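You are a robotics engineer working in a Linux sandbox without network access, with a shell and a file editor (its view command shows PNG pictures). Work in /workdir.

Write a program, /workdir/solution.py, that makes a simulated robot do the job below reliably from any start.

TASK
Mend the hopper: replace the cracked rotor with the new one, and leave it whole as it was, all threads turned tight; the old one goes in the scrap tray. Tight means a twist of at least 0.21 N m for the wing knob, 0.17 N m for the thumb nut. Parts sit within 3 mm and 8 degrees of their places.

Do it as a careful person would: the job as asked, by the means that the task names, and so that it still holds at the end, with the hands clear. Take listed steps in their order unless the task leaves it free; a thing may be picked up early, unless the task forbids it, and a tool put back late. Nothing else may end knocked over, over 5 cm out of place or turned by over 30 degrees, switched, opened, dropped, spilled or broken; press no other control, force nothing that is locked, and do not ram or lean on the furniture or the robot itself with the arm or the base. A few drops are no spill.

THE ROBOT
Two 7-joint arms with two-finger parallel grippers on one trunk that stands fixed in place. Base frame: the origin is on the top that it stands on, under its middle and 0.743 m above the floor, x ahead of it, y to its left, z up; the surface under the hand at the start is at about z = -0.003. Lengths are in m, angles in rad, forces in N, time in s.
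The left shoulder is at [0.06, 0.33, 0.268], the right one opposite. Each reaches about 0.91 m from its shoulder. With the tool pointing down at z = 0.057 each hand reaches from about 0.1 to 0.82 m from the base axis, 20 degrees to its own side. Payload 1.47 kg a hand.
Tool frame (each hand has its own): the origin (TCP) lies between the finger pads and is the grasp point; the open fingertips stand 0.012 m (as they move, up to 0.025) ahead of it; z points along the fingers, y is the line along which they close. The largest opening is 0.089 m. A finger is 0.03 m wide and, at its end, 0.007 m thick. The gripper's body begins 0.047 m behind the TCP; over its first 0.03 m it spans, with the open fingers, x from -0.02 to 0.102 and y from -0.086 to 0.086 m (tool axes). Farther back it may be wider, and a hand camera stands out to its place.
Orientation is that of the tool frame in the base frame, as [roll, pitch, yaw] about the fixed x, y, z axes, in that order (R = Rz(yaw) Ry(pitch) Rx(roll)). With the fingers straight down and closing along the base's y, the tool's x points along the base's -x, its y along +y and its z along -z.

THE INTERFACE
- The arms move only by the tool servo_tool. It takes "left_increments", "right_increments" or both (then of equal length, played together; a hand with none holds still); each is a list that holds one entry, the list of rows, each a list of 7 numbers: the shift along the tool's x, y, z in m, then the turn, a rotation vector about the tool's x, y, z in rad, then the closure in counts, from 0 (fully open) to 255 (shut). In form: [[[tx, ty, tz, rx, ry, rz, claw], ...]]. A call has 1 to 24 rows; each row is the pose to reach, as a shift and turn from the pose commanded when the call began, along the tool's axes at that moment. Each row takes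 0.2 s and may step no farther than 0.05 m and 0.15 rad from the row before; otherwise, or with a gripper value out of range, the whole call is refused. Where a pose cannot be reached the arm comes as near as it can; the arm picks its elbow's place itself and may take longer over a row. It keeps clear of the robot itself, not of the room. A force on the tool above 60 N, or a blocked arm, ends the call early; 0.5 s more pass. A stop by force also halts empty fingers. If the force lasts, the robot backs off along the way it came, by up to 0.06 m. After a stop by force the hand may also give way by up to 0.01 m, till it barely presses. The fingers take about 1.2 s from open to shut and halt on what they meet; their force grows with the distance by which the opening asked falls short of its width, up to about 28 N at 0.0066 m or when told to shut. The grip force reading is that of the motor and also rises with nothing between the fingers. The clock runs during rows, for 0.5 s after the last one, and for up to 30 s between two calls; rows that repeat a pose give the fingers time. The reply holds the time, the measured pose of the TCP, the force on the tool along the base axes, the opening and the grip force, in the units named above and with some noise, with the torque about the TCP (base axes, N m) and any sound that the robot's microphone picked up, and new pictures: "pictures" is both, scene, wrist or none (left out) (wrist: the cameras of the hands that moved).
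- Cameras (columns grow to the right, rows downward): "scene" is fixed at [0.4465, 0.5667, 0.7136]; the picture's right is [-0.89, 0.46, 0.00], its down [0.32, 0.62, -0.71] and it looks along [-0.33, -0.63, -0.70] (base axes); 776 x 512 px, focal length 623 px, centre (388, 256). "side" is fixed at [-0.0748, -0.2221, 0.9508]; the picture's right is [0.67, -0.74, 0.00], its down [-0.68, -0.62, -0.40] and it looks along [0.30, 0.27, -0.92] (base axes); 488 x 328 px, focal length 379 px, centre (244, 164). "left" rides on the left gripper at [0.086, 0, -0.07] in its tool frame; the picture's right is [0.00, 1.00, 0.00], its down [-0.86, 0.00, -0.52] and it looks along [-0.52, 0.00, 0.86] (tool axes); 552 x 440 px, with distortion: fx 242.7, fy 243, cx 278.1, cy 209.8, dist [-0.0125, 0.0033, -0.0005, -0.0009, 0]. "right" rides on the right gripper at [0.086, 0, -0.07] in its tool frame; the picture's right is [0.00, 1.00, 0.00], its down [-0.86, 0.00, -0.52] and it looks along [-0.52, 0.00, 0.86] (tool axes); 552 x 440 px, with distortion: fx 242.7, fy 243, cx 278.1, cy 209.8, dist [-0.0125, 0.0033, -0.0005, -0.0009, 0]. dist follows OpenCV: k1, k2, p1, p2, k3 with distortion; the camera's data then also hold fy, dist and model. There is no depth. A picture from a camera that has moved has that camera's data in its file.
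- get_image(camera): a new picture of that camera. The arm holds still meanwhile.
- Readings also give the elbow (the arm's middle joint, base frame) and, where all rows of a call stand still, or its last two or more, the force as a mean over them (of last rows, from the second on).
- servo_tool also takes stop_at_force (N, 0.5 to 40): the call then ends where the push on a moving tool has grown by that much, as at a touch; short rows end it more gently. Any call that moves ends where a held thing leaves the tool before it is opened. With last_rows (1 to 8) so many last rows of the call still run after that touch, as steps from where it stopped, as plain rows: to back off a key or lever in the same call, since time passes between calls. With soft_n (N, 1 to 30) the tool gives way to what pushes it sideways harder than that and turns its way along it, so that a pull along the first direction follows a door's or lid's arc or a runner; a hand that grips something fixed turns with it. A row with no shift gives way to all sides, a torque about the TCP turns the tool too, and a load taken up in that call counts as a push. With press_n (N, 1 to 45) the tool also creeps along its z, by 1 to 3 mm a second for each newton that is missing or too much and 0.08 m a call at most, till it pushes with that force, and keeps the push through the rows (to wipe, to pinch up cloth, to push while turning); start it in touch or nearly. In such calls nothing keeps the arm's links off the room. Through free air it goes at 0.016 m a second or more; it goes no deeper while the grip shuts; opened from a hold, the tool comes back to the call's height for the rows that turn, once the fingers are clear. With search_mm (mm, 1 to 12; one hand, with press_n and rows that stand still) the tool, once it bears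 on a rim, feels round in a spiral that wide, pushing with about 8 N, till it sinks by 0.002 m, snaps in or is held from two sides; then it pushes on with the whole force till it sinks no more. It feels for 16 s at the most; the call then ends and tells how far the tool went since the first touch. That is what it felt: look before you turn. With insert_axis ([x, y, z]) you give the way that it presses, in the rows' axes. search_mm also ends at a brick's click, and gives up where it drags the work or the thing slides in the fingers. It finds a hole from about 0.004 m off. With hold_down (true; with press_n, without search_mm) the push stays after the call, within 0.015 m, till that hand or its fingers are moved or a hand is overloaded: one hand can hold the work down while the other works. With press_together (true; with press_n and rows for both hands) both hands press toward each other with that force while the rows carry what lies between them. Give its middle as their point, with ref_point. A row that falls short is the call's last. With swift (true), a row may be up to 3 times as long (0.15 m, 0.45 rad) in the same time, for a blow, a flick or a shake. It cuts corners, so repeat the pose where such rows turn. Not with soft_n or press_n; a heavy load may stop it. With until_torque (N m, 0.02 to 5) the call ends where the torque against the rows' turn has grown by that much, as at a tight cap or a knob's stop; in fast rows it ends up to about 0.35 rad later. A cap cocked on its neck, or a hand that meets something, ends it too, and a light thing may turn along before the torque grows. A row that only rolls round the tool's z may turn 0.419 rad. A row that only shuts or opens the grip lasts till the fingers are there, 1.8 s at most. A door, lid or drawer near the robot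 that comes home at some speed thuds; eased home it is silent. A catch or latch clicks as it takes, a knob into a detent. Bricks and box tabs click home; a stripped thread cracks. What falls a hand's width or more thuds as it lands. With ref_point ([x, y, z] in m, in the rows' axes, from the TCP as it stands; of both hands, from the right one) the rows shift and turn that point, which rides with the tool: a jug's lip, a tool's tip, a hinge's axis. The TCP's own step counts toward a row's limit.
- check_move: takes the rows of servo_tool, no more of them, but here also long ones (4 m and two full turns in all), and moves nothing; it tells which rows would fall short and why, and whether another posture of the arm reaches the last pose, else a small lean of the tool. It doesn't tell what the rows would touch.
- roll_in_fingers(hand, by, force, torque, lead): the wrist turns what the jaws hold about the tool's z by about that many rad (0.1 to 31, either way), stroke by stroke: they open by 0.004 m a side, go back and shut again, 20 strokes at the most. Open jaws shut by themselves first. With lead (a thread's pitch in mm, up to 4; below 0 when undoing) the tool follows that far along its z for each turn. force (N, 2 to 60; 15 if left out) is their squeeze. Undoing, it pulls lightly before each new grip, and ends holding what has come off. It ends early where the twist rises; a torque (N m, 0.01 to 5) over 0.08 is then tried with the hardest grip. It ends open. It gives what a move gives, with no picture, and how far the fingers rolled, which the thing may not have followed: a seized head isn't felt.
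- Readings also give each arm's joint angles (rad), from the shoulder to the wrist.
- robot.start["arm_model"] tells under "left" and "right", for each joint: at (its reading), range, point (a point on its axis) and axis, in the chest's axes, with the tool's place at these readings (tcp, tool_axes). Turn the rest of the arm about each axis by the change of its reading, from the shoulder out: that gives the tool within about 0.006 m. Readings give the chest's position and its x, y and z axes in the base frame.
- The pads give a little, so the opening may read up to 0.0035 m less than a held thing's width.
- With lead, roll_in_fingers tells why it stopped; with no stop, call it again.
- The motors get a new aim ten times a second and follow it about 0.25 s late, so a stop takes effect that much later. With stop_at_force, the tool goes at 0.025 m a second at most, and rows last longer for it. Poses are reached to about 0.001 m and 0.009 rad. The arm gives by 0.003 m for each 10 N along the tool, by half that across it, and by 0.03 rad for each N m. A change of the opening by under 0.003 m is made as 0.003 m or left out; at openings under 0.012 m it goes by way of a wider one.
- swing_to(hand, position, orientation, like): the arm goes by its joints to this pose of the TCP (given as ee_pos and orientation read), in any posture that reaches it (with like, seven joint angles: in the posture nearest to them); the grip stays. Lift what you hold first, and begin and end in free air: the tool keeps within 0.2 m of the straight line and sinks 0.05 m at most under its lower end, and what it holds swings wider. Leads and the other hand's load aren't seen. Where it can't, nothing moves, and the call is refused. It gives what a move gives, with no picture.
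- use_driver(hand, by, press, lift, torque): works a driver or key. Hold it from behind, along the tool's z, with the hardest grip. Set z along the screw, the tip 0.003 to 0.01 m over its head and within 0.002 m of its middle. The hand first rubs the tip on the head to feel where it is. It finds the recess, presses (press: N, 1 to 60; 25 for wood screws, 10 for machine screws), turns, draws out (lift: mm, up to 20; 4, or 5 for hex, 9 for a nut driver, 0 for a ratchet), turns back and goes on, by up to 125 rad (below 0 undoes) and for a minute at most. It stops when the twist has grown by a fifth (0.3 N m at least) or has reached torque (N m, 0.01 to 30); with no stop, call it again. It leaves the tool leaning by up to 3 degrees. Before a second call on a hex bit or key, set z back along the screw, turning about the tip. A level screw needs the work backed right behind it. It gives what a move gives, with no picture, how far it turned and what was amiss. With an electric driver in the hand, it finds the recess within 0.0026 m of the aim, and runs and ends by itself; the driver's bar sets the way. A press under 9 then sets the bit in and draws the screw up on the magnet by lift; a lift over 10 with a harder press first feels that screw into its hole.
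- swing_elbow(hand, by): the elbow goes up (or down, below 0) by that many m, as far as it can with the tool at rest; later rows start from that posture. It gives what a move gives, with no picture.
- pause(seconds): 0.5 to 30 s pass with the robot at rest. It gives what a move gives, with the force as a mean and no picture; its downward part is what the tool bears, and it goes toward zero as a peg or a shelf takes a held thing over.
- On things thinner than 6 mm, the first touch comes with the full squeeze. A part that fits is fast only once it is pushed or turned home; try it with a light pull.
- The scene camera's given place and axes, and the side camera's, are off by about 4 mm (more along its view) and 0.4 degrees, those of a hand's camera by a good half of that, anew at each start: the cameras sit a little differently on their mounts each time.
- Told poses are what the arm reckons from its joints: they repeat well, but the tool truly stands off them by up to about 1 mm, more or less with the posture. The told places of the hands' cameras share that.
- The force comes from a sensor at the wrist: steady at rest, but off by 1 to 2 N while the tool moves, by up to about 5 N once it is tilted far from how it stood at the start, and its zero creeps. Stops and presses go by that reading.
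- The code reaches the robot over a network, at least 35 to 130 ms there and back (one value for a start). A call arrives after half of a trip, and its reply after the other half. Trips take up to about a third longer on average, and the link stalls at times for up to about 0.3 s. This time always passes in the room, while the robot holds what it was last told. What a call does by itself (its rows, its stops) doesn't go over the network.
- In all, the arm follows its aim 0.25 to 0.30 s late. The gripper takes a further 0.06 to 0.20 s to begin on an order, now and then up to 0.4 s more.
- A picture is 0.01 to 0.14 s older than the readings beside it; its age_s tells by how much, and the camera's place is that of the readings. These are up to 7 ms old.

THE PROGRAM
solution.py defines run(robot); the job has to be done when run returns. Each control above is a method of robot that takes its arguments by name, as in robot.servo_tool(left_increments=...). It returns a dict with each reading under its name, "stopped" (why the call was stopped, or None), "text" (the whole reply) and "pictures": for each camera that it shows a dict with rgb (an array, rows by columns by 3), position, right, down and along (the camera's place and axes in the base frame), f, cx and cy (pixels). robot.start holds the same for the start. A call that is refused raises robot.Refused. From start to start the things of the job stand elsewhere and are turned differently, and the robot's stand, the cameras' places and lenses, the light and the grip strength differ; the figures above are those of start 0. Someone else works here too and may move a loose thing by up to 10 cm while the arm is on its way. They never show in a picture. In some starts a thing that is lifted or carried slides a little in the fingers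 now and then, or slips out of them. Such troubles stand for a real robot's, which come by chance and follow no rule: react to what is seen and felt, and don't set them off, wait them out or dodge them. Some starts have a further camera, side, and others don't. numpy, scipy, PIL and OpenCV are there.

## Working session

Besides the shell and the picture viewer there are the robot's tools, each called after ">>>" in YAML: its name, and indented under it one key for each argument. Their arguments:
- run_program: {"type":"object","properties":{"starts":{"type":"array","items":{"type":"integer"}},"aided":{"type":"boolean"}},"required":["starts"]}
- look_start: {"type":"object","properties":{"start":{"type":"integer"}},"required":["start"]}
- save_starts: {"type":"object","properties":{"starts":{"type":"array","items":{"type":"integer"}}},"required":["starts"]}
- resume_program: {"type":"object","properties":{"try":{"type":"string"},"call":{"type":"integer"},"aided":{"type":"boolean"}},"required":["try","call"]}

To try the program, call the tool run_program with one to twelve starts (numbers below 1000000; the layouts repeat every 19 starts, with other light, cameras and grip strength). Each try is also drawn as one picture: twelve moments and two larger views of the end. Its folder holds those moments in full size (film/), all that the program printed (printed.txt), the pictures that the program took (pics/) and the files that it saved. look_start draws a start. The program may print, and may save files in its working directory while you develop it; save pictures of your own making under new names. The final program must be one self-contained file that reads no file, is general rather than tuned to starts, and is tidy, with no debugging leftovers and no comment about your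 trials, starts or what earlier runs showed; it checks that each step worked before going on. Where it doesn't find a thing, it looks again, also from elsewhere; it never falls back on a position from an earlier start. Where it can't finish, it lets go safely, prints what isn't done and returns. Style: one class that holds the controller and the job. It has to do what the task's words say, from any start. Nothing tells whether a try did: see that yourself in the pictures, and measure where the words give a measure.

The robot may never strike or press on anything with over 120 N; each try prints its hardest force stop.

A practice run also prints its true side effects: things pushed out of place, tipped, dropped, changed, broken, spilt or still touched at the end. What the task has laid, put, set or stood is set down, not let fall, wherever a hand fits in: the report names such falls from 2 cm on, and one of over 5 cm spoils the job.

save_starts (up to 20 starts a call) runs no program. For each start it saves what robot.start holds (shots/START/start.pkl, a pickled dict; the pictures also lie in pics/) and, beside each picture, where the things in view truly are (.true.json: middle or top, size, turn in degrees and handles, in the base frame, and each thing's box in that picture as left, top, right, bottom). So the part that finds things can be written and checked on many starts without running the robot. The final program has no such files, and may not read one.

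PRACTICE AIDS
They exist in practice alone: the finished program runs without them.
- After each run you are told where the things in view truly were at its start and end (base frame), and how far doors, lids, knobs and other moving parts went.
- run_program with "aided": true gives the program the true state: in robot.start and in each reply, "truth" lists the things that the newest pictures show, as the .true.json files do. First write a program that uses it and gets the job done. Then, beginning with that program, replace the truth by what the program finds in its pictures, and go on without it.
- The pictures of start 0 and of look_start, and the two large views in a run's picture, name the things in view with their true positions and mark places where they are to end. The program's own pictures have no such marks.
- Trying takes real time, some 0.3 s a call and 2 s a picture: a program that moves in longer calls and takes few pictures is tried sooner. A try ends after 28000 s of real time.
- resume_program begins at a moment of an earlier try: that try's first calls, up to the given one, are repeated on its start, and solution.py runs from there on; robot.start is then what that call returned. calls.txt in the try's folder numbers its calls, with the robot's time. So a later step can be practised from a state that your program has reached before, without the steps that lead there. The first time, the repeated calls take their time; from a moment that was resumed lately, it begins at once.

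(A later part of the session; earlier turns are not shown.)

```bash
cd /workdir; cat runs/039_start140/printed.txt | cut -c1-220 | head -40; ls runs/039_start140; tail -70 runs/039_start140/log.txt | cut -c1-230
```

```text
Not done: put the cracked rotor in the scrap tray;
calls.txt
film
film.png
log.txt
pics
printed.txt
solution.py
state_0.pkl
state_118.pkl
state_203.pkl
state_236.pkl
state_262.pkl
state_335.pkl
state_38.pkl
state_395.pkl
state_452.pkl
state_509.pkl
state_565.pkl
v
  #567 947s set_gap l [179.1,-77.8,103.3] y30 F[-0.2,0.3,-1.5] Tz-0.06 g45.6/0.1 q0.0/-0.6  
  #568 948s withdraw l [179.1,-77.8,103.3] y30 F[-0.2,0.0,-1.4] Tz-0.03 g45.6/0.0 q0.0/-0.6  !! ['left hand out of reach,approached as far as the arm can: row 1 (row 1: the arm would meet the other arm; short by 0.019 m and 0.0 ra
PRINT Letting go: the arm fell short
  #569 949s set_gap l [179.1,-77.8,103.3] y30 F[0.0,-0.1,-1.3] Tz-0.02 g45.6/0.2 q0.0/-0.6  
  #570 950s withdraw l [179.1,-77.8,103.3] y30 F[-0.2,0.2,-1.5] Tz-0.06 g45.6/0.1 q0.0/-0.6  !! ['left hand out of reach,approached as far as the arm can: row 1 (row 1: the arm would meet the other arm; short by 0.019 m and 0.0 ra
PRINT Letting go: the arm fell short
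  #571 950s swing l [179.1,-77.8,103.3] y30 F[0.0,0.2,-1.4] Tz-0.05 g45.6/0.1 q0.0/-0.6  !! ['left hand out of reach,approached as far as the arm can: row 1 (row 1: the arm would meet the other arm; short by 0.019 m and 0.0 rad)']
!! TROUBLE the arm fell short
PRINT Trying to move the hand clear: the arm fell short
  #572 951s set_gap l [179.1,-77.8,103.3] y30 F[-0.1,0.1,-1.5] Tz-0.04 g45.6/0.0 q0.0/-0.6  
  #573 952s withdraw l [179.1,-77.8,103.3] y30 F[-0.2,0.1,-1.4] Tz-0.05 g45.6/0.0 q0.0/-0.6  !! ['left hand out of reach,approached as far as the arm can: row 1 (row 1: the arm would meet the other arm; short by 0.019 m and 0.0 ra
PRINT Letting go: the arm fell short
  #574 953s set_gap l [179.1,-77.8,103.3] y30 F[-0.1,0.0,-1.4] Tz-0.04 g45.6/0.1 q0.0/-0.6  
  #575 954s withdraw l [179.1,-77.8,103.3] y30 F[-0.1,0.1,-1.5] Tz-0.05 g45.6/0.0 q0.0/-0.6  !! ['left hand out of reach,approached as far as the arm can: row 1 (row 1: the arm would meet the other arm; short by 0.019 m and 0.0 ra
PRINT Letting go: the arm fell short
  #576 955s swing l [179.1,-77.8,103.3] y30 F[-0.2,0.2,-1.6] Tz-0.06 g45.6/0.1 q0.0/-0.6  !! ['left hand out of reach,approached as far as the arm can: row 1 (row 1: the arm would meet the other arm; short by 0.019 m and 0.0 rad)'
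!! TROUBLE the arm fell short
PRINT Trying to move the hand clear: the arm fell short
  #577 956s set_gap l [179.1,-77.8,103.3] y30 F[0.0,0.4,-1.5] Tz-0.06 g45.6/0.1 q0.0/-0.6  
  #578 956s withdraw l [179.1,-77.8,103.3] y30 F[-0.3,0.0,-1.4] Tz-0.05 g45.6/0.0 q0.0/-0.6  !! ['left hand out of reach,approached as far as the arm can: row 1 (row 1: the arm would meet the other arm; short by 0.019 m and 0.0 ra
PRINT Letting go: the arm fell short
  #579 957s set_gap l [179.1,-77.8,103.3] y30 F[-0.1,-0.1,-1.5] Tz-0.03 g45.6/0.1 q0.0/-0.6  
  #580 958s withdraw l [179.1,-77.8,103.3] y30 F[-0.1,0.2,-1.4] Tz-0.05 g45.6/0.0 q0.0/-0.6  !! ['left hand out of reach,approached as far as the arm can: row 1 (row 1: the arm would meet the other arm; short by 0.019 m and 0.0 ra
PRINT Letting go: the arm fell short
  #581 959s swing l [179.1,-77.8,103.3] y30 F[-0.1,0.1,-1.5] Tz-0.05 g45.6/0.0 q0.0/-0.6  !! ['left hand out of reach,approached as far as the arm can: row 1 (row 1: the arm would meet the other arm; short by 0.019 m and 0.0 rad)'
!! TROUBLE the arm fell short
PRINT Trying to move the hand clear: the arm fell short
  #582 960s set_gap l [179.1,-77.8,103.3] y30 F[-0.1,0.2,-1.5] Tz-0.05 g45.6/0.0 q0.0/-0.6  
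  #583 961s withdraw l [179.1,-77.8,103.3] y30 F[0.1,0.3,-1.4] Tz-0.06 g45.6/0.0 q0.0/-0.6  !! ['left hand out of reach,approached as far as the arm can: row 1 (row 1: the arm would meet the other arm; short by 0.019 m and 0.0 rad
PRINT Letting go: the arm fell short
  #584 961s set_gap l [179.1,-77.8,103.3] y30 F[0.0,0.2,-1.4] Tz-0.05 g45.6/0.1 q0.0/-0.6  
  #585 962s withdraw l [179.1,-77.8,103.3] y30 F[0.0,0.2,-1.5] Tz-0.04 g45.6/0.0 q0.0/-0.6  !! ['left hand out of reach,approached as far as the arm can: row 1 (row 1: the arm would meet the other arm; short by 0.019 m and 0.0 rad
PRINT Letting go: the arm fell short
  #586 963s swing l [179.1,-77.8,103.3] y30 F[0.1,0.4,-1.6] Tz-0.06 g45.6/0.1 q0.0/-0.6  !! ['left hand out of reach,approached as far as the arm can: row 1 (row 1: the arm would meet the other arm; short by 0.019 m and 0.0 rad)']
!! TROUBLE the arm fell short
PRINT Trying to move the hand clear: the arm fell short
  #587 964s set_gap l [179.1,-77.8,103.3] y30 F[-0.1,0.1,-1.7] Tz-0.04 g45.6/0.1 q0.0/-0.6  
  #588 965s withdraw l [179.1,-77.8,103.3] y30 F[0.0,0.0,-1.5] Tz-0.03 g45.6/0.0 q0.0/-0.6  !! ['left hand out of reach,approached as far as the arm can: row 1 (row 1: the arm would meet the other arm; short by 0.019 m and 0.0 rad
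PRINT Letting go: the arm fell short
  #589 966s set_gap l [179.1,-77.8,103.3] y30 F[0.0,0.0,-1.6] Tz-0.03 g45.6/0.1 q0.0/-0.6  
  #590 966s withdraw l [179.1,-77.8,103.3] y30 F[-0.2,0.1,-1.5] Tz-0.05 g45.6/0.1 q0.0/-0.6  !! ['left hand out of reach,approached as far as the arm can: row 1 (row 1: the arm would meet the other arm; short by 0.019 m and 0.0 ra
PRINT Letting go: the arm fell short
  #591 968s swing l [179.1,-77.8,103.3] y30 F[0.1,0.0,-1.6] Tz-0.03 g45.6/0.1 q0.0/-0.6  !! ['left hand out of reach,approached as far as the arm can: row 1 (row 1: the arm would meet the other arm; short by 0.019 m and 0.0 rad)']
!! TROUBLE the arm fell short
PRINT Trying to move the hand clear: the arm fell short
  #592 968s set_gap l [179.1,-77.8,103.3] y30 F[-0.2,0.0,-1.5] Tz-0.04 g45.6/0.0 q0.0/-0.6  
  #593 969s withdraw l [179.1,-77.8,103.3] y30 F[-0.1,0.0,-1.6] Tz-0.04 g45.6/0.1 q0.0/-0.6  !! ['left hand out of reach,approached as far as the arm can: row 1 (row 1: the arm would meet the other arm; short by 0.019 m and 0.0 ra
PRINT Letting go: the arm fell short
  #594 970s set_gap l [179.1,-77.8,103.3] y30 F[0.0,0.2,-1.5] Tz-0.04 g45.6/0.0 q0.0/-0.6  
  #595 971s withdraw l [179.1,-77.8,103.3] y30 F[0.0,0.1,-1.4] Tz-0.03 g45.6/0.1 q0.0/-0.6  !! ['left hand out of reach,approached as far as the arm can: row 1 (row 1: the arm would meet the other arm; short by 0.019 m and 0.0 rad
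PRINT Letting go: the arm fell short
  #596 972s swing l [179.1,-77.8,103.3] y30 F[0.1,0.2,-1.7] Tz-0.04 g45.6/0.0 q0.0/-0.6  !! ['left hand out of reach,approached as far as the arm can: row 1 (row 1: the arm would meet the other arm; short by 0.019 m and 0.0 rad)']
!! TROUBLE the arm fell short
PRINT Trying to move the hand clear: the arm fell short
  #597 972s set_gap l [179.1,-77.8,103.3] y30 F[-0.1,0.1,-1.5] Tz-0.04 g45.6/0.1 q0.0/-0.6  
  #598 973s withdraw l [179.1,-77.8,103.3] y30 F[-0.2,-0.1,-1.6] Tz-0.03 g45.6/0.0 q0.0/-0.6  !! ['left hand out of reach,approached as far as the arm can: row 1 (row 1: the arm would meet the other arm; short by 0.019 m and 0.0 r
PRINT Letting go: the arm fell short
  #599 974s set_gap l [179.1,-77.8,103.3] y30 F[-0.2,0.1,-1.5] Tz-0.04 g45.6/0.1 q0.0/-0.6  
  #600 975s withdraw l [179.1,-77.8,103.3] y30 F[-0.1,0.2,-1.5] Tz-0.05 g45.6/0.0 q0.0/-0.6  !! ['left hand out of reach,approached as far as the arm can: row 1 (row 1: the arm would meet the other arm; short by 0.019 m and 0.0 ra
PRINT Letting go: the arm fell short
  #601 976s swing l [179.1,-77.8,103.3] y30 F[-0.2,0.2,-1.4] Tz-0.05 g45.6/0.1 q0.0/-0.6  !! ['left hand out of reach,approached as far as the arm can: row 1 (row 1: the arm would meet the other arm; short by 0.019 m and 0.0 rad)'
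!! TROUBLE the arm fell short
PRINT Trying to move the hand clear: the arm fell short
  #602 977s set_gap l [179.1,-77.8,103.3] y30 F[-0.2,0.1,-1.4] Tz-0.05 g45.6/0.1 q0.0/-0.6  
  #603 978s withdraw l [179.1,-77.8,103.3] y30 F[-0.3,0.3,-1.6] Tz-0.07 g45.6/0.1 q0.0/-0.6  !! ['left hand out of reach,approached as far as the arm can: row 1 (row 1: the arm would meet the other arm; short by 0.019 m and 0.0 ra
PRINT Letting go: the arm fell short
  #604 978s set_gap l [179.1,-77.8,103.3] y30 F[-0.1,0.0,-1.5] Tz-0.03 g45.6/0.1 q0.0/-0.6  
  #605 979s withdraw l [179.1,-77.8,103.3] y30 F[-0.1,0.0,-1.5] Tz-0.04 g45.6/0.1 q0.0/-0.6  !! ['left hand out of reach,approached as far as the arm can: row 1 (row 1: the arm would meet the other arm; short by 0.019 m and 0.0 ra
PRINT Letting go: the arm fell short
END [('wing knob', [0.226, -0.063, 0.003], 87), ('wing knob', [0.226, -0.063, 0.003], 87)]
```

```bash
cd /workdir; grep -n "#3[2-9][0-9] \|#40[0-9] \|PRINT\|TROUBLE\|^==" runs/039_start140/log.txt | awk -F: '$1>0' | sed -n '1,130p' | cut -c1-250 | tail -110
```

```text
296:PRINT Trying to take off the wing knob: the wing knob slipped out of the fingers
297:  #332 712s set_gap l [190.9,98.5,90.0] y0 F[-0.4,-0.2,-0.5] Tz-0.03 g40.0/0.0 q0.0/-2.0  
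298:  #333 714s withdraw l [190.7,97.6,181.6] y0 F[-0.3,-0.1,-0.5] Tz-0.04 g40.0/0.0 q0.0/-2.0  
299:  #334 714s set_gap l [190.7,97.7,181.2] y0 F[-0.2,-0.1,-0.5] Tz-0.03 g40.0/0.1 q0.0/-2.0  
300:  #335 715s withdraw l [190.7,97.7,181.1] y0 F[-0.3,-0.2,-0.4] Tz-0.04 g40.0/0.1 q0.0/-2.0  
302:  #336 717s set_gap l [190.7,97.7,181.1] y0 F[-0.4,-0.1,-0.6] Tz-0.04 g88.8/0.2 q0.0/-2.0  
303:  #338 718s glide l [173.4,99.5,180.7] y0 F[-0.2,-0.1,-0.9] Tz-0.03 g88.8/0.1 q0.2/-1.9  
304:  #339 719s glide l [172.8,99.6,146.4] y0 F[-0.4,0.2,-0.9] Tz-0.04 g88.8/0.1 q0.2/-1.9  
305:  #342 721s set_gap l [172.8,99.6,146.7] y0 F[-0.3,0.1,-0.6] Tz-0.03 g88.8/0.0 q0.2/-1.9  
306:  #344 724s glide l [182.1,83.5,146.7] y60 F[0.0,0.0,-0.8] Tz-0.03 g88.8/0.1 q0.4/-1.0  
307:  #347 725s set_gap l [182.0,83.5,146.6] y60 F[-0.1,0.0,-0.8] Tz-0.03 g88.8/0.0 q0.4/-1.0  
308:  #349 728s glide l [200.4,83.7,147.4] y120 F[-0.2,0.1,-0.6] Tz-0.03 g88.8/0.0 q0.5/-0.2  
309:  #352 733s set_gap l [200.3,84.0,147.1] y120 F[-0.2,0.2,-0.5] Tz-0.03 g88.8/0.1 q0.5/-0.2  
310:  #354 735s glide l [146.0,-0.6,147.4] y150 F[-0.2,0.0,-0.2] Tz-0.03 g88.8/0.0 q0.7/0.5  
311:  #355 736s glide l [146.7,0.5,92.5] y150 F[0.0,0.2,-0.3] Tz-0.02 g88.8/0.1 q0.7/0.5  
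312:  #358 738s set_gap l [146.6,0.6,92.8] y150 F[-0.2,0.1,-0.3] Tz-0.02 g88.8/0.1 q0.7/0.5  
313:  #359 739s swing l [146.0,1.3,190.9] y150 F[0.0,0.0,-0.3] Tz-0.03 g88.8/0.0 q0.6/0.5  
314:  #360 741s swing l [146.2,18.6,191.1] y-150 F[-0.4,-0.1,-0.5] Tz-0.03 g88.8/0.1 q0.0/1.6  
315:  #361 743s swing l [146.9,19.2,92.3] y-150 F[-0.4,0.0,-0.3] Tz-0.02 g88.8/0.1 q0.0/1.5  
316:  #364 745s set_gap l [147.0,19.3,92.5] y-150 F[-0.4,-0.2,-0.3] Tz-0.02 g88.8/0.0 q0.0/1.5  
317:  #365 746s swing l [147.4,18.6,166.5] y-150 F[-0.2,0.0,0.0] Tz-0.04 g88.8/0.0 q0.0/1.6  
318:  #366 751s swing l [157.8,9.2,166.1] y-0 F[-0.1,0.1,-0.2] Tz-0.02 g88.8/0.1 q0.0/-2.2  
319:  #367 752s swing l [157.5,10.5,90.1] y-0 F[-0.2,-0.1,0.0] Tz-0.03 g88.8/0.0 q0.0/-2.3  
322:  #370 759s set_gap l [157.6,10.5,90.4] y-0 F[0.0,0.1,0.1] Tz-0.02 g34.0/0.1 q0.0/-2.3  
323:  #372 761s glide l [191.7,2.5,90.2] y-6 F[0.7,0.4,0.4] Tz0.02 g34.0/0.0 q-0.1/-2.7  
324:  #373 763s glide l [194.5,2.2,63.3] y-6 F[0.7,0.9,0.4] Tz0.08 g34.0/0.0 q-0.1/-2.8  
326:  #377 766s reach_for l [166.1,4.4,42.4] y-8 F[0.9,0.7,0.0] Tz0.07 g34.0/0.1 q-0.1/-2.8  
327:  #378 768s reach_for l [139.8,7.7,20.2] y-8 F[0.9,0.3,0.2] Tz0.03 g34.0/0.1 q-0.0/-2.8  
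329:  #381 770s settle l [139.1,7.0,20.3] y-8 F[0.9,0.5,0.2] Tz0.06 g34.0/0.1 q-0.0/-2.8  
330:  #382 772s set_gap l [139.9,6.1,20.2] y-8 F[0.8,0.5,0.2] Tz0.06 g22.0/27.9 q-0.0/-2.8  
331:  #383 774s take l [163.6,3.3,51.3] y-8 F[0.7,0.4,0.4] Tz0.04 g22.0/28.3 q-0.1/-2.8  
332:  #385 775s glide l [163.7,3.8,91.2] y-8 F[0.8,0.4,0.2] Tz0.03 g22.0/27.7 q-0.0/-2.7  
333:  #386 778s glide l [183.2,-77.4,91.6] y30 F[-0.1,0.0,-1.0] Tz-0.04 g22.0/28.1 q0.1/-0.9  
334:  #387 779s glide l [183.3,-76.4,75.7] y30 F[-0.1,0.1,-1.1] Tz-0.05 g22.0/28.4 q0.1/-0.9  
336:  #390 782s touch_down l [179.1,-78.1,32.7] y30 F[-0.4,0.4,-1.5] Tz-0.09 g22.0/27.9 q-0.0/-0.5  
337:  #391 784s touch_down l [179.0,-78.1,23.6] y30 F[-0.2,0.5,-1.1] Tz-0.06 g22.0/27.9 q-0.0/-0.5 SR 6: force 
338:  #392 785s set_gap l [179.0,-78.1,23.5] y30 F[0.0,0.1,-1.2] Tz-0.04 g33.2/0.1 q-0.0/-0.5  
339:  #393 787s release l [179.1,-77.7,103.6] y30 F[0.0,0.3,-1.7] Tz-0.06 g33.2/0.1 q0.0/-0.6  
341:  #396 790s set_gap l [179.1,-77.8,103.3] y30 F[0.1,0.3,-1.6] Tz-0.06 g88.8/0.0 q0.0/-0.6  
342:  #397 791s swing l [179.1,-77.8,103.3] y30 F[0.1,0.3,-1.4] Tz-0.06 g88.8/0.1 q0.0/-0.6  !! ['left hand out of reach,approached as far as the arm can: row 1 (row 1: the arm would meet the other arm; short by 0.019 m and 0.0 rad)']
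343:  #398 792s set_gap l [179.1,-77.8,103.3] y30 F[0.0,0.1,-1.5] Tz-0.05 g88.8/0.0 q0.0/-0.6  
344:  #399 793s swing l [179.1,-77.8,103.3] y30 F[0.1,0.3,-1.5] Tz-0.06 g88.8/0.0 q0.0/-0.6  !! ['left hand out of reach,approached as far as the arm can: row 1 (row 1: the arm would meet the other arm; short by 0.019 m and 0.0 rad)']
345:  #400 794s set_gap l [179.1,-77.8,103.3] y30 F[-0.2,0.1,-1.6] Tz-0.05 g88.8/0.0 q0.0/-0.6  
346:  #401 795s swing l [179.1,-77.8,103.3] y30 F[0.0,0.2,-1.5] Tz-0.05 g88.8/0.0 q0.0/-0.6  !! ['left hand out of reach,approached as far as the arm can: row 1 (row 1: the arm would meet the other arm; short by 0.019 m and 0.0 rad)']
347:  #402 796s set_gap l [179.1,-77.8,103.3] y30 F[0.1,0.4,-1.7] Tz-0.07 g88.8/0.0 q0.0/-0.6  
348:  #403 797s swing l [179.1,-77.8,103.3] y30 F[0.0,0.4,-1.6] Tz-0.08 g88.8/0.1 q0.0/-0.6  !! ['left hand out of reach,approached as far as the arm can: row 1 (row 1: the arm would meet the other arm; short by 0.019 m and 0.0 rad)']
349:  #404 798s set_gap l [179.1,-77.8,103.3] y30 F[-0.3,0.2,-1.6] Tz-0.07 g88.8/0.1 q0.0/-0.6  
350:  #405 799s swing l [179.1,-77.8,103.3] y30 F[0.0,0.4,-1.6] Tz-0.07 g88.8/0.0 q0.0/-0.6  !! ['left hand out of reach,approached as far as the arm can: row 1 (row 1: the arm would meet the other arm; short by 0.019 m and 0.0 rad)']
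351:  #406 800s set_gap l [179.1,-77.8,103.3] y30 F[0.1,0.2,-1.5] Tz-0.05 g88.8/0.1 q0.0/-0.6  
352:  #407 801s swing l [179.1,-77.8,103.3] y30 F[0.0,0.3,-1.6] Tz-0.06 g88.8/0.1 q0.0/-0.6  !! ['left hand out of reach,approached as far as the arm can: row 1 (row 1: the arm would meet the other arm; short by 0.019 m and 0.0 rad)']
354:  #408 802s set_gap l [179.1,-77.8,103.3] y30 F[-0.1,0.3,-1.4] Tz-0.07 g88.8/0.1 q0.0/-0.6  
355:  #409 803s swing l [179.1,-77.8,103.3] y30 F[0.1,0.2,-1.5] Tz-0.06 g88.8/0.0 q0.0/-0.6  !! ['left hand out of reach,approached as far as the arm can: row 1 (row 1: the arm would meet the other arm; short by 0.019 m and 0.0 rad)']
458:== put the cracked rotor in the scrap tray (call 509)
463:!! TROUBLE the arm fell short
464:PRINT Trying to put the cracked rotor in the scrap tray: the arm fell short
467:PRINT Letting go: the arm fell short
470:PRINT Letting go: the arm fell short
475:!! TROUBLE the arm fell short
476:PRINT Trying to put the cracked rotor in the scrap tray: the arm fell short
479:PRINT Letting go: the arm fell short
482:PRINT Letting go: the arm fell short
487:!! TROUBLE the arm fell short
488:PRINT Trying to put the cracked rotor in the scrap tray: the arm fell short
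491:PRINT Letting go: the arm fell short
494:PRINT Letting go: the arm fell short
499:!! TROUBLE the arm fell short
500:PRINT Trying to put the cracked rotor in the scrap tray: the arm fell short
503:PRINT Letting go: the arm fell short
506:PRINT Letting go: the arm fell short
511:!! TROUBLE the arm fell short
512:PRINT Trying to put the cracked rotor in the scrap tray: the arm fell short
515:PRINT Letting go: the arm fell short
518:PRINT Letting go: the arm fell short
523:!! TROUBLE the arm fell short
524:PRINT Trying to put the cracked rotor in the scrap tray: the arm fell short
527:PRINT Letting go: the arm fell short
530:PRINT Letting go: the arm fell short
535:!! TROUBLE the arm fell short
536:PRINT Trying to put the cracked rotor in the scrap tray: the arm fell short
539:PRINT Letting go: the arm fell short
542:PRINT Letting go: the arm fell short
547:!! TROUBLE the arm fell short
548:PRINT Trying to put the cracked rotor in the scrap tray: the arm fell short
551:PRINT Letting go: the arm fell short
554:PRINT Letting go: the arm fell short
555:PRINT Not done: put the cracked rotor in the scrap tray; fit the new rotor; fit the wing knob; fit the bowl; fit the thumb nut; fit the thumb nut; see that the cracked rotor is still in the tray.
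556:== move the hand clear (call 565)
558:!! TROUBLE the arm fell short
559:PRINT Trying to move the hand clear: the arm fell short
562:PRINT Letting go: the arm fell short
565:PRINT Letting go: the arm fell short
567:!! TROUBLE the arm fell short
568:PRINT Trying to move the hand clear: the arm fell short
571:PRINT Letting go: the arm fell short
574:PRINT Letting go: the arm fell short
576:!! TROUBLE the arm fell short
577:PRINT Trying to move the hand clear: the arm fell short
580:PRINT Letting go: the arm fell short
583:PRINT Letting go: the arm fell short
585:!! TROUBLE the arm fell short
586:PRINT Trying to move the hand clear: the arm fell short
589:PRINT Letting go: the arm fell short
592:PRINT Letting go: the arm fell short
594:!! TROUBLE the arm fell short
595:PRINT Trying to move the hand clear: the arm fell short
598:PRINT Letting go: the arm fell short
601:PRINT Letting go: the arm fell short
603:!! TROUBLE the arm fell short
604:PRINT Trying to move the hand clear: the arm fell short
607:PRINT Letting go: the arm fell short
```

View /workdir/runs/039_start140/film.png

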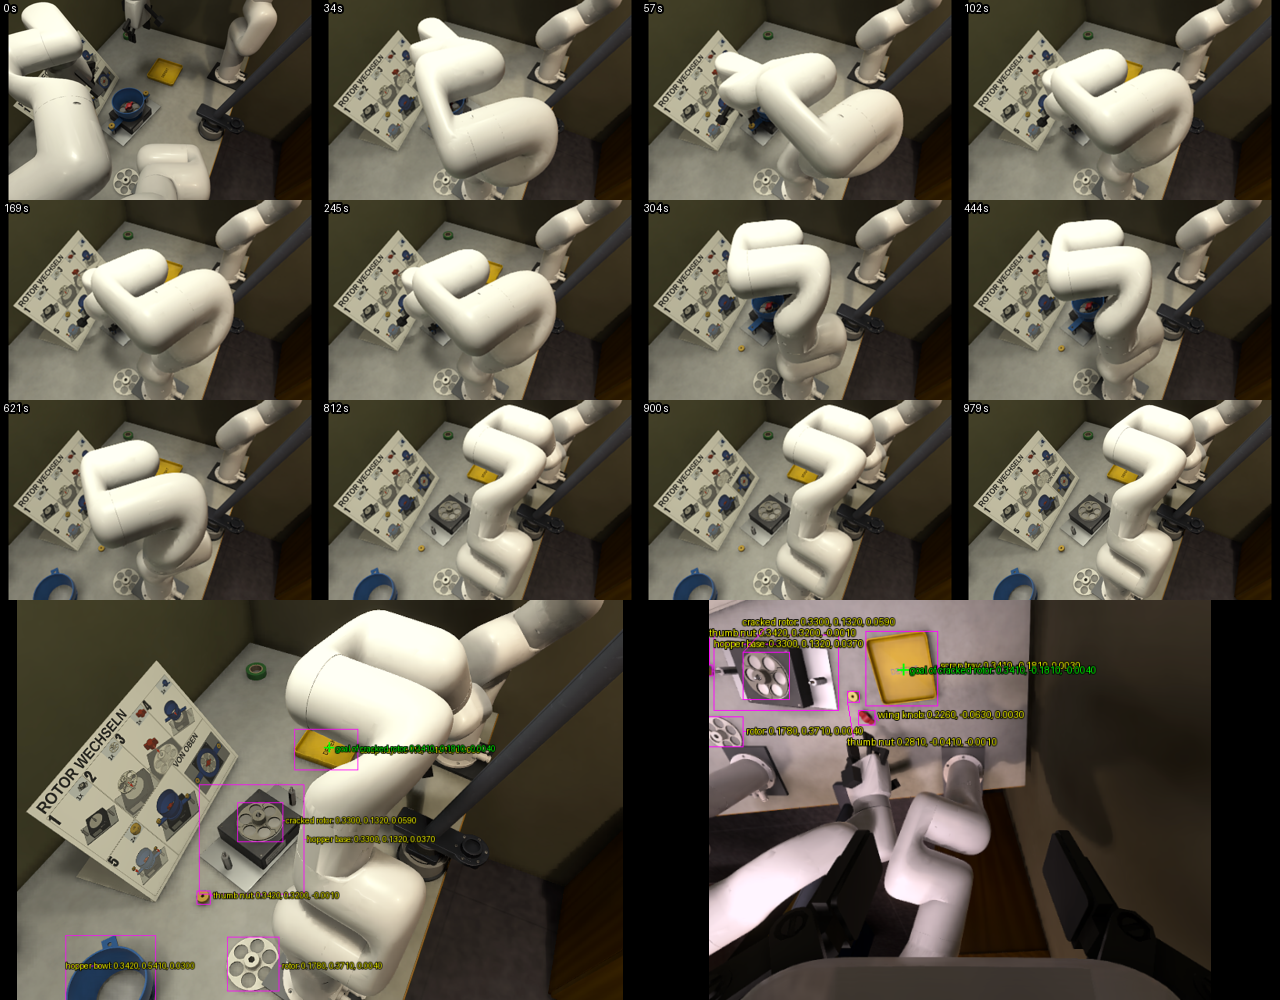

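```bash
cd /workdir; grep -n "DROP" runs/039_start137/log.txt; awk '/#575 /,/#640 /' runs/039_start137/log.txt | cut -c1-200 | head -90
```

```text
87:DROP thumb nut at [316. 121. 115.]
515:DROP bowl at [229.  65. 104.]
```

View /workdir/runs/039_start137/film.png

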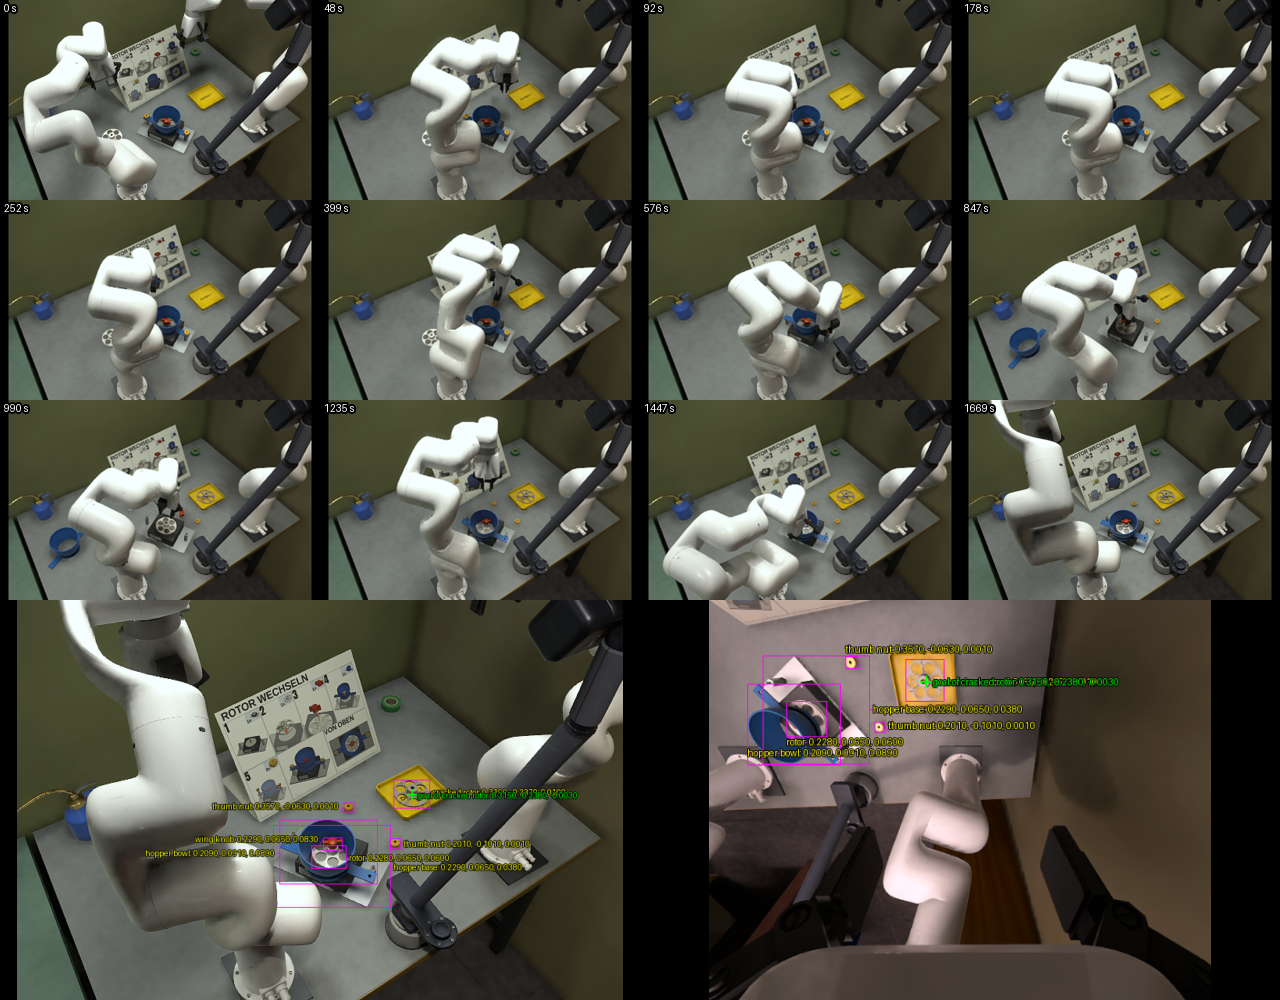

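```bash
cd /workdir; sed -n 510,590p runs/039_start137/log.txt | cut -c1-190
```

```text
  #576 1167s set_gap l [328.3,469.9,75.6] y120 F[1.3,0.6,-0.2] Tz0.0 g5.9/26.9 q-0.0/-1.5  
  #577 1170s take l [328.3,470.4,117.5] y120 F[0.7,0.4,-1.3] Tz-0.01 g5.9/27.3 q-0.0/-1.5  
  #578 1171s swing l [327.2,469.9,218.6] y120 F[1.3,0.8,-1.2] Tz0.01 g5.9/27.8 q-0.0/-1.5  
  #579 1174s swing l [194.8,116.7,217.3] y33 F[1.3,0.9,-0.9] Tz0.0 g5.9/26.9 q0.0/-1.6  
  #580 1175s swing l [195.2,116.3,187.2] y33 F[1.2,0.3,-1.1] Tz0.01 g5.9/27.0 q0.0/-1.6  
DROP bowl at [229.  65. 104.]
  #581 1176s swing l [195.1,114.3,187.4] y33 F[1.2,0.9,0.1] Tz0.01 g25.9/0.0 q0.0/-1.5  
  #582 1177s swing l [195.0,114.6,187.2] y33 F[1.2,0.9,-0.1] Tz0.01 g25.9/0.0 q0.0/-1.5  
  #583 1178s set_gap l [195.0,114.6,187.1] y33 F[1.3,0.8,-0.2] Tz0.01 g0.0/22.3 q0.0/-1.5  
!! TROUBLE the bowl slipped out of the fingers
PRINT Trying to fit the bowl: the bowl slipped out of the fingers
  #584 1180s set_gap l [195.0,114.6,187.1] y33 F[1.2,1.0,-0.3] Tz0.01 g22.9/0.0 q0.0/-1.5  
  #585 1180s withdraw l [195.0,114.6,187.1] y33 F[1.3,0.7,-0.4] Tz0.01 g22.9/0.1 q0.0/-1.5  
  #586 1181s set_gap l [195.0,114.6,187.1] y33 F[0.9,1.0,0.1] Tz0.0 g22.9/0.1 q0.0/-1.5  
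  #587 1182s withdraw l [195.0,114.6,187.1] y33 F[1.0,0.8,0.2] Tz0.0 g22.9/0.1 q0.0/-1.5  
 track 587
  #588 1184s set_gap l [195.0,114.6,187.1] y33 F[1.2,0.8,0.0] Tz0.01 g88.7/0.1 q0.0/-1.5  
  #589 1189s swing l [180.7,36.6,265.3] y-150 F[0.5,0.7,-0.5] Tz-0.02 g88.7/0.0 q0.1/2.0  
  #592 1191s set_gap l [180.7,36.7,265.2] y-150 F[0.6,0.7,0.0] Tz-0.01 g88.7/0.0 q0.1/2.0  
  #594 1193s glide l [228.6,7.9,266.4] y-90 F[0.9,0.5,-0.8] Tz0.04 g88.7/0.1 q0.1/2.8  
  #597 1195s set_gap l [228.5,8.1,266.3] y-90 F[0.8,0.4,-0.4] Tz0.04 g88.7/0.1 q0.1/2.8  
  #598 1202s swing l [276.8,36.6,265.2] y-30 F[0.7,0.3,-0.3] Tz0.03 g88.7/0.0 q-0.1/-2.8  
 v54 locate hopper err [-0.3,0.3,-0.8] -0.2d tilt 0/0 moved 0.5 q[0.58, 0.58, 0.26, 0.13, 0.15, 0.19]
 v54-56 examine [229.  64.  86.] bowl err [0.4,0.2,-0.5] 0.3d tilt 5/5 q0.85 seated 0 astray 1 33s
 plan bowl left score 29 head 32 lean 5
  #601 1235s set_gap l [276.8,36.6,265.1] y-30 F[0.9,0.2,0.1] Tz0.03 g23.6/0.0 q-0.1/-2.8  
  #603 1238s glide l [170.0,147.5,265.5] y32 F[1.0,1.1,-0.1] Tz-0.01 g23.6/0.0 q0.2/-1.8  
  #604 1239s glide l [170.6,147.0,197.5] y32 F[1.0,0.5,-0.5] Tz0.0 g23.6/0.1 q0.3/-1.8  
 v57 locate bowl err [0.9,0.5,-0.5] 0.6d tilt 5/5 moved 0.6 q[0.77]
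  #608 1243s reach_for l [171.4,145.4,162.8] y32 F[1.0,0.5,-0.4] Tz0.0 g23.6/0.1 q0.3/-1.8  
  #609 1245s reach_for l [173.8,142.7,126.3] y32 F[1.0,0.9,-0.1] Tz-0.01 g23.6/0.0 q0.3/-1.8  
 v58 locate bowl err [0.5,0.5,-0.5] 0.6d tilt 5/5 moved 0.4 q[0.62, 0.62, 0.1, 0.13, 0.09, 0.1]
  #612 1247s settle l [173.7,142.8,127.6] y33 F[1.3,0.9,-0.1] Tz-0.01 g23.6/0.1 q0.3/-1.8  
  #613 1249s set_gap l [173.7,142.7,127.6] y33 F[1.0,1.0,-0.1] Tz-0.04 g5.9/27.6 q0.3/-1.8  
  #614 1250s take l [173.4,143.4,133.1] y33 F[1.1,0.7,-1.1] Tz0.0 g5.9/27.3 q0.3/-1.8 SR 1: force 
  #615 1251s take l [173.2,143.1,134.3] y33 F[1.1,0.7,-0.9] Tz-0.01 g5.9/28.0 q0.3/-1.8 SR 1: force 
  #616 1252s take l [173.7,142.6,135.7] y33 F[1.1,-0.1,-1.0] Tz-0.03 g5.9/27.5 q0.3/-1.8 SR 1: force 
  #617 1253s take l [172.8,143.1,127.7] y33 F[0.4,0.1,0.7] Tz-0.02 g5.9/26.8 q0.3/-1.8  
!! TROUBLE the bowl does not come away
PRINT Trying to fit the bowl: the bowl does not come away
  #618 1254s set_gap l [172.8,143.1,127.7] y33 F[1.1,0.5,0.0] Tz-0.01 g22.9/0.0 q0.3/-1.8  
  #619 1255s withdraw l [173.1,143.1,182.6] y33 F[1.0,1.0,-0.3] Tz-0.01 g22.9/0.1 q0.3/-1.8  
  #620 1256s set_gap l [173.0,143.0,182.3] y33 F[1.0,0.8,-0.3] Tz-0.01 g22.9/0.0 q0.3/-1.8  
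  #621 1257s withdraw l [173.1,143.1,183.5] y33 F[1.0,1.1,-0.6] Tz-0.01 g22.9/0.0 q0.3/-1.8  
 track 621
  #622 1259s set_gap l [173.1,143.1,183.4] y33 F[0.9,0.7,-0.6] Tz-0.01 g88.4/0.1 q0.3/-1.8  
  #624 1261s glide l [173.0,143.1,272.6] y33 F[0.4,0.8,-0.6] Tz-0.01 g88.4/0.1 q0.2/-1.8  
  #625 1262s glide l [169.5,88.4,271.8] y-0 F[0.5,0.2,-0.3] Tz0.0 g88.4/0.1 q0.3/-2.1  
  #626 1263s glide l [171.2,88.9,273.0] y-0 F[0.8,0.4,-0.2] Tz-0.01 g88.4/0.0 q0.3/-2.1  
  #629 1265s set_gap l [171.2,88.9,273.0] y0 F[0.6,0.5,0.1] Tz-0.01 g88.4/0.0 q0.3/-2.1  
  #631 1268s glide l [189.2,56.3,273.5] y60 F[0.6,0.2,-0.1] Tz0.02 g88.4/0.2 q0.6/-1.2  
  #634 1270s set_gap l [188.5,56.7,273.1] y60 F[1.0,0.5,-0.3] Tz0.03 g88.4/0.1 q0.6/-1.2  
  #636 1272s glide l [226.5,56.1,273.6] y120 F[0.8,0.7,-0.3] Tz0.03 g88.4/0.0 q0.7/-0.3  
 v59 locate hopper err [-0.1,-0.3,-0.8] -0.2d tilt 0/0 moved 0.4 q[0.6, 0.59, 0.14, 0.26, 0.19, 0.12]
 v59-61 examine [208.  89.  89.] bowl err [0.1,0.4,0.0] 0.7d tilt 4/5 q0.65 seated 0 astray 1 30s
 plan bowl left score 29 head 33 lean 4
  #639 1305s set_gap l [226.4,56.1,273.5] y120 F[0.9,0.6,-0.3] Tz0.03 g23.6/0.0 q0.7/-0.3  
  #640 1307s swing l [169.0,146.8,197.1] y33 F[0.4,0.7,0.0] Tz0.0 g23.6/0.0 q0.0/-1.5  
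 v62 locate bowl err [-0.0,0.8,0.0] 0.9d tilt 4/5 moved 0.5 q[0.75]
  #644 1311s reach_for l [170.4,145.4,163.7] y33 F[0.7,0.5,-0.6] Tz0.0 g23.6/0.0 q-0.0/-1.5  
  #645 1313s reach_for l [172.3,143.1,127.6] y33 F[0.8,0.5,-0.5] Tz0.0 g23.6/0.0 q-0.0/-1.5  
 v63 locate bowl err [0.1,0.9,0.0] 1.0d tilt 4/5 moved 0.1 q[0.6, 0.6, 0.11, 0.1, 0.12, 0.07]
  #648 1316s set_gap l [172.3,143.0,127.8] y33 F[0.6,0.6,-0.4] Tz0.0 g5.9/27.3 q-0.0/-1.5  
  #649 1317s take l [172.3,142.8,133.9] y33 F[1.3,0.0,-1.0] Tz-0.01 g5.9/27.1 q-0.0/-1.5 SR 1: force 
  #650 1318s take l [172.4,142.3,135.2] y33 F[0.9,0.0,-1.6] Tz0.0 g5.9/27.1 q-0.0/-1.5 SR 1: force 
  #651 1319s take l [172.3,142.2,135.3] y33 F[1.3,0.1,-0.9] Tz0.0 g5.9/27.5 q-0.0/-1.5 SR 1: force 
  #652 1320s take l [172.4,143.3,128.2] y33 F[0.9,1.2,0.9] Tz0.01 g5.9/27.1 q-0.0/-1.5  
!! TROUBLE the bowl does not come away
PRINT Trying to fit the bowl: the bowl does not come away
  #653 1321s set_gap l [172.3,143.3,128.1] y33 F[0.8,0.6,-0.3] Tz0.0 g22.9/0.0 q-0.0/-1.5  
  #654 1322s withdraw l [172.0,144.2,182.8] y33 F[0.7,1.1,-0.8] Tz-0.01 g22.9/0.0 q-0.0/-1.5  
  #655 1323s set_gap l [172.3,143.7,182.8] y33 F[1.1,1.0,-0.5] Tz-0.01 g22.9/0.0 q-0.0/-1.5  
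  #656 1324s withdraw l [172.3,143.8,182.8] y33 F[1.1,0.6,-0.3] Tz-0.01 g22.9/0.1 q-0.0/-1.5  
 track 656
  #657 1326s set_gap l [172.3,143.8,182.7] y33 F[1.0,1.0,-0.2] Tz-0.01 g88.4/0.1 q-0.0/-1.5  
  #659 1328s glide l [172.2,143.4,273.4] y33 F[0.8,0.7,-0.9] Tz0.0 g88.4/0.1 q-0.0/-1.5  
  #660 1329s glide l [171.0,88.9,272.9] y0 F[0.4,0.1,-0.4] Tz0.0 g88.4/0.1 q0.1/-1.8  
  #663 1331s set_gap l [171.0,89.0,272.7] y0 F[0.3,0.7,-0.2] Tz-0.01 g88.4/0.0 q0.1/-1.8  
  #665 1334s glide l [190.1,57.3,273.5] y60 F[1.2,0.7,-0.8] Tz0.02 g88.4/0.0 q0.3/-0.9  
  #668 1336s set_gap l [190.2,57.5,273.3] y60 F[0.9,0.6,-0.5] Tz0.02 g88.4/0.1 q0.3/-0.9  
  #670 1338s glide l [226.3,56.9,273.5] y120 F[1.0,0.6,-0.9] Tz0.04 g88.4/0.0 q0.3/-0.1  
```

```bash
cd /workdir; grep -n "DROP" runs/039_start139/log.txt; grep -n "PRINT" runs/039_start139/log.txt | cut -c1-160 | tail -20; cat dev/drop.py; cat dev/build.sh; cat dev/e21.py
```

```text
288:DROP cracked rotor at [241.  -4.  98.]
347:DROP new rotor at [242.  -4.  69.]
508:DROP thumb nut at [ 460. -121.   56.]
739:DROP thumb nut at [168.  68. 104.]
293:PRINT Trying to put the cracked rotor in the scrap tray: the cracked rotor slipped out of the fingers
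352:PRINT Trying to fit the new rotor: the new rotor slipped out of the fingers
513:PRINT Trying to fit the thumb nut: the thumb nut slipped out of the fingers
744:PRINT Trying to fit the thumb nut: the thumb nut slipped out of the fingers
774:PRINT Trying to fit the thumb nut: neither hand gets at the thumb nut
794:PRINT Trying to fit the thumb nut: the arm fell short
816:PRINT Trying to fit the thumb nut: the arm fell short
833:PRINT Trying to fit the thumb nut: neither hand gets at the thumb nut
849:PRINT Trying to fit the thumb nut: neither hand gets at the thumb nut
865:PRINT Trying to fit the thumb nut: neither hand gets at the thumb nut
881:PRINT Trying to fit the thumb nut: neither hand gets at the thumb nut
886:PRINT Not done: fit the thumb nut; see that the cracked rotor is still in the tray.
class Dev(Dev):
    """lets parts fall at random moments"""
    def attempt(s, text, step, *a):
        rng = np.random.default_rng(int(abs(s.robot.start['left_ee_pos'][0]) * 1e4) + s.robot.n)
        odds = {'thumb nut': 0.6, 'wing knob': 0.6, 'bowl': 0.3}.get(a[0].name, 0.5) if a else 0
        s.drop = Record(n=rng.integers(0, 4), share=rng.uniform(0.3, 1), tilt=rng.uniform(-0.14, 0.14, 2), kick=rng.uniform(-0.012, 0.012, 2)) if rng.uniform() < odds else None
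        return super().attempt(text, step, *a)
    def move(s, goal, *a, **k):
        d = getattr(s, 'drop', None)
        if d and s.held and 'stop_at_force' not in k:
            d.n -= 1
            if d.n < 0 or goal[2, 3] < s.tool()[2, 3] - 0.005:
                s.drop = None; way = inv(s.tool()) @ goal
                super().move(s.tool() @ frame(d.share * way[:3, 3], d.share * turn_of(way)), *a, **k)
                s.log(f'DROP {s.held.name} at {(s.held.pose[:3, 3] * 1000).round()}'); f = 1 if s.held.lumps else 0.4
                s.play([frame((*d.kick * f * i / 2, 0), (*d.tilt * f * i * 0.7, 0)) for i in (1, 2)], gaps=s.read('finger_gap') + 0.02)
                s.play([frame()] * 3); s.set_gap(0)
        return super().move(goal, *a, **k)
#!/bin/bash
cd /workdir; cat dev/core.py dev/debug.py $@ > solution.py; python -m py_compile solution.py; python -m pyflakes dev/core.py 2>/dev/null
def run(robot):
    m = resumed(robot, '/workdir/runs/037_start132/state_407.pkl'); k = m.knob
    k.thread.window, k.thread.proofs = None, 12
    m.attempt('fit knob', m.install, k)
    for i in range(3):
        m.log('== undo'); w = m.begin_work(k, -1, m.reach_for(k, m.choose_grasp(k))); m.log(f' span {w.span}'); m.regrip(w, 0)
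        m.wrench(w, 0.1, lambda t: len(t) > 6 + 8 * i); k.pose = k.pose @ spin(0.7 + 0.8 * i); m.release(k); k.thread.twists = []
        m.attempt('fit knob', m.install, k)
```

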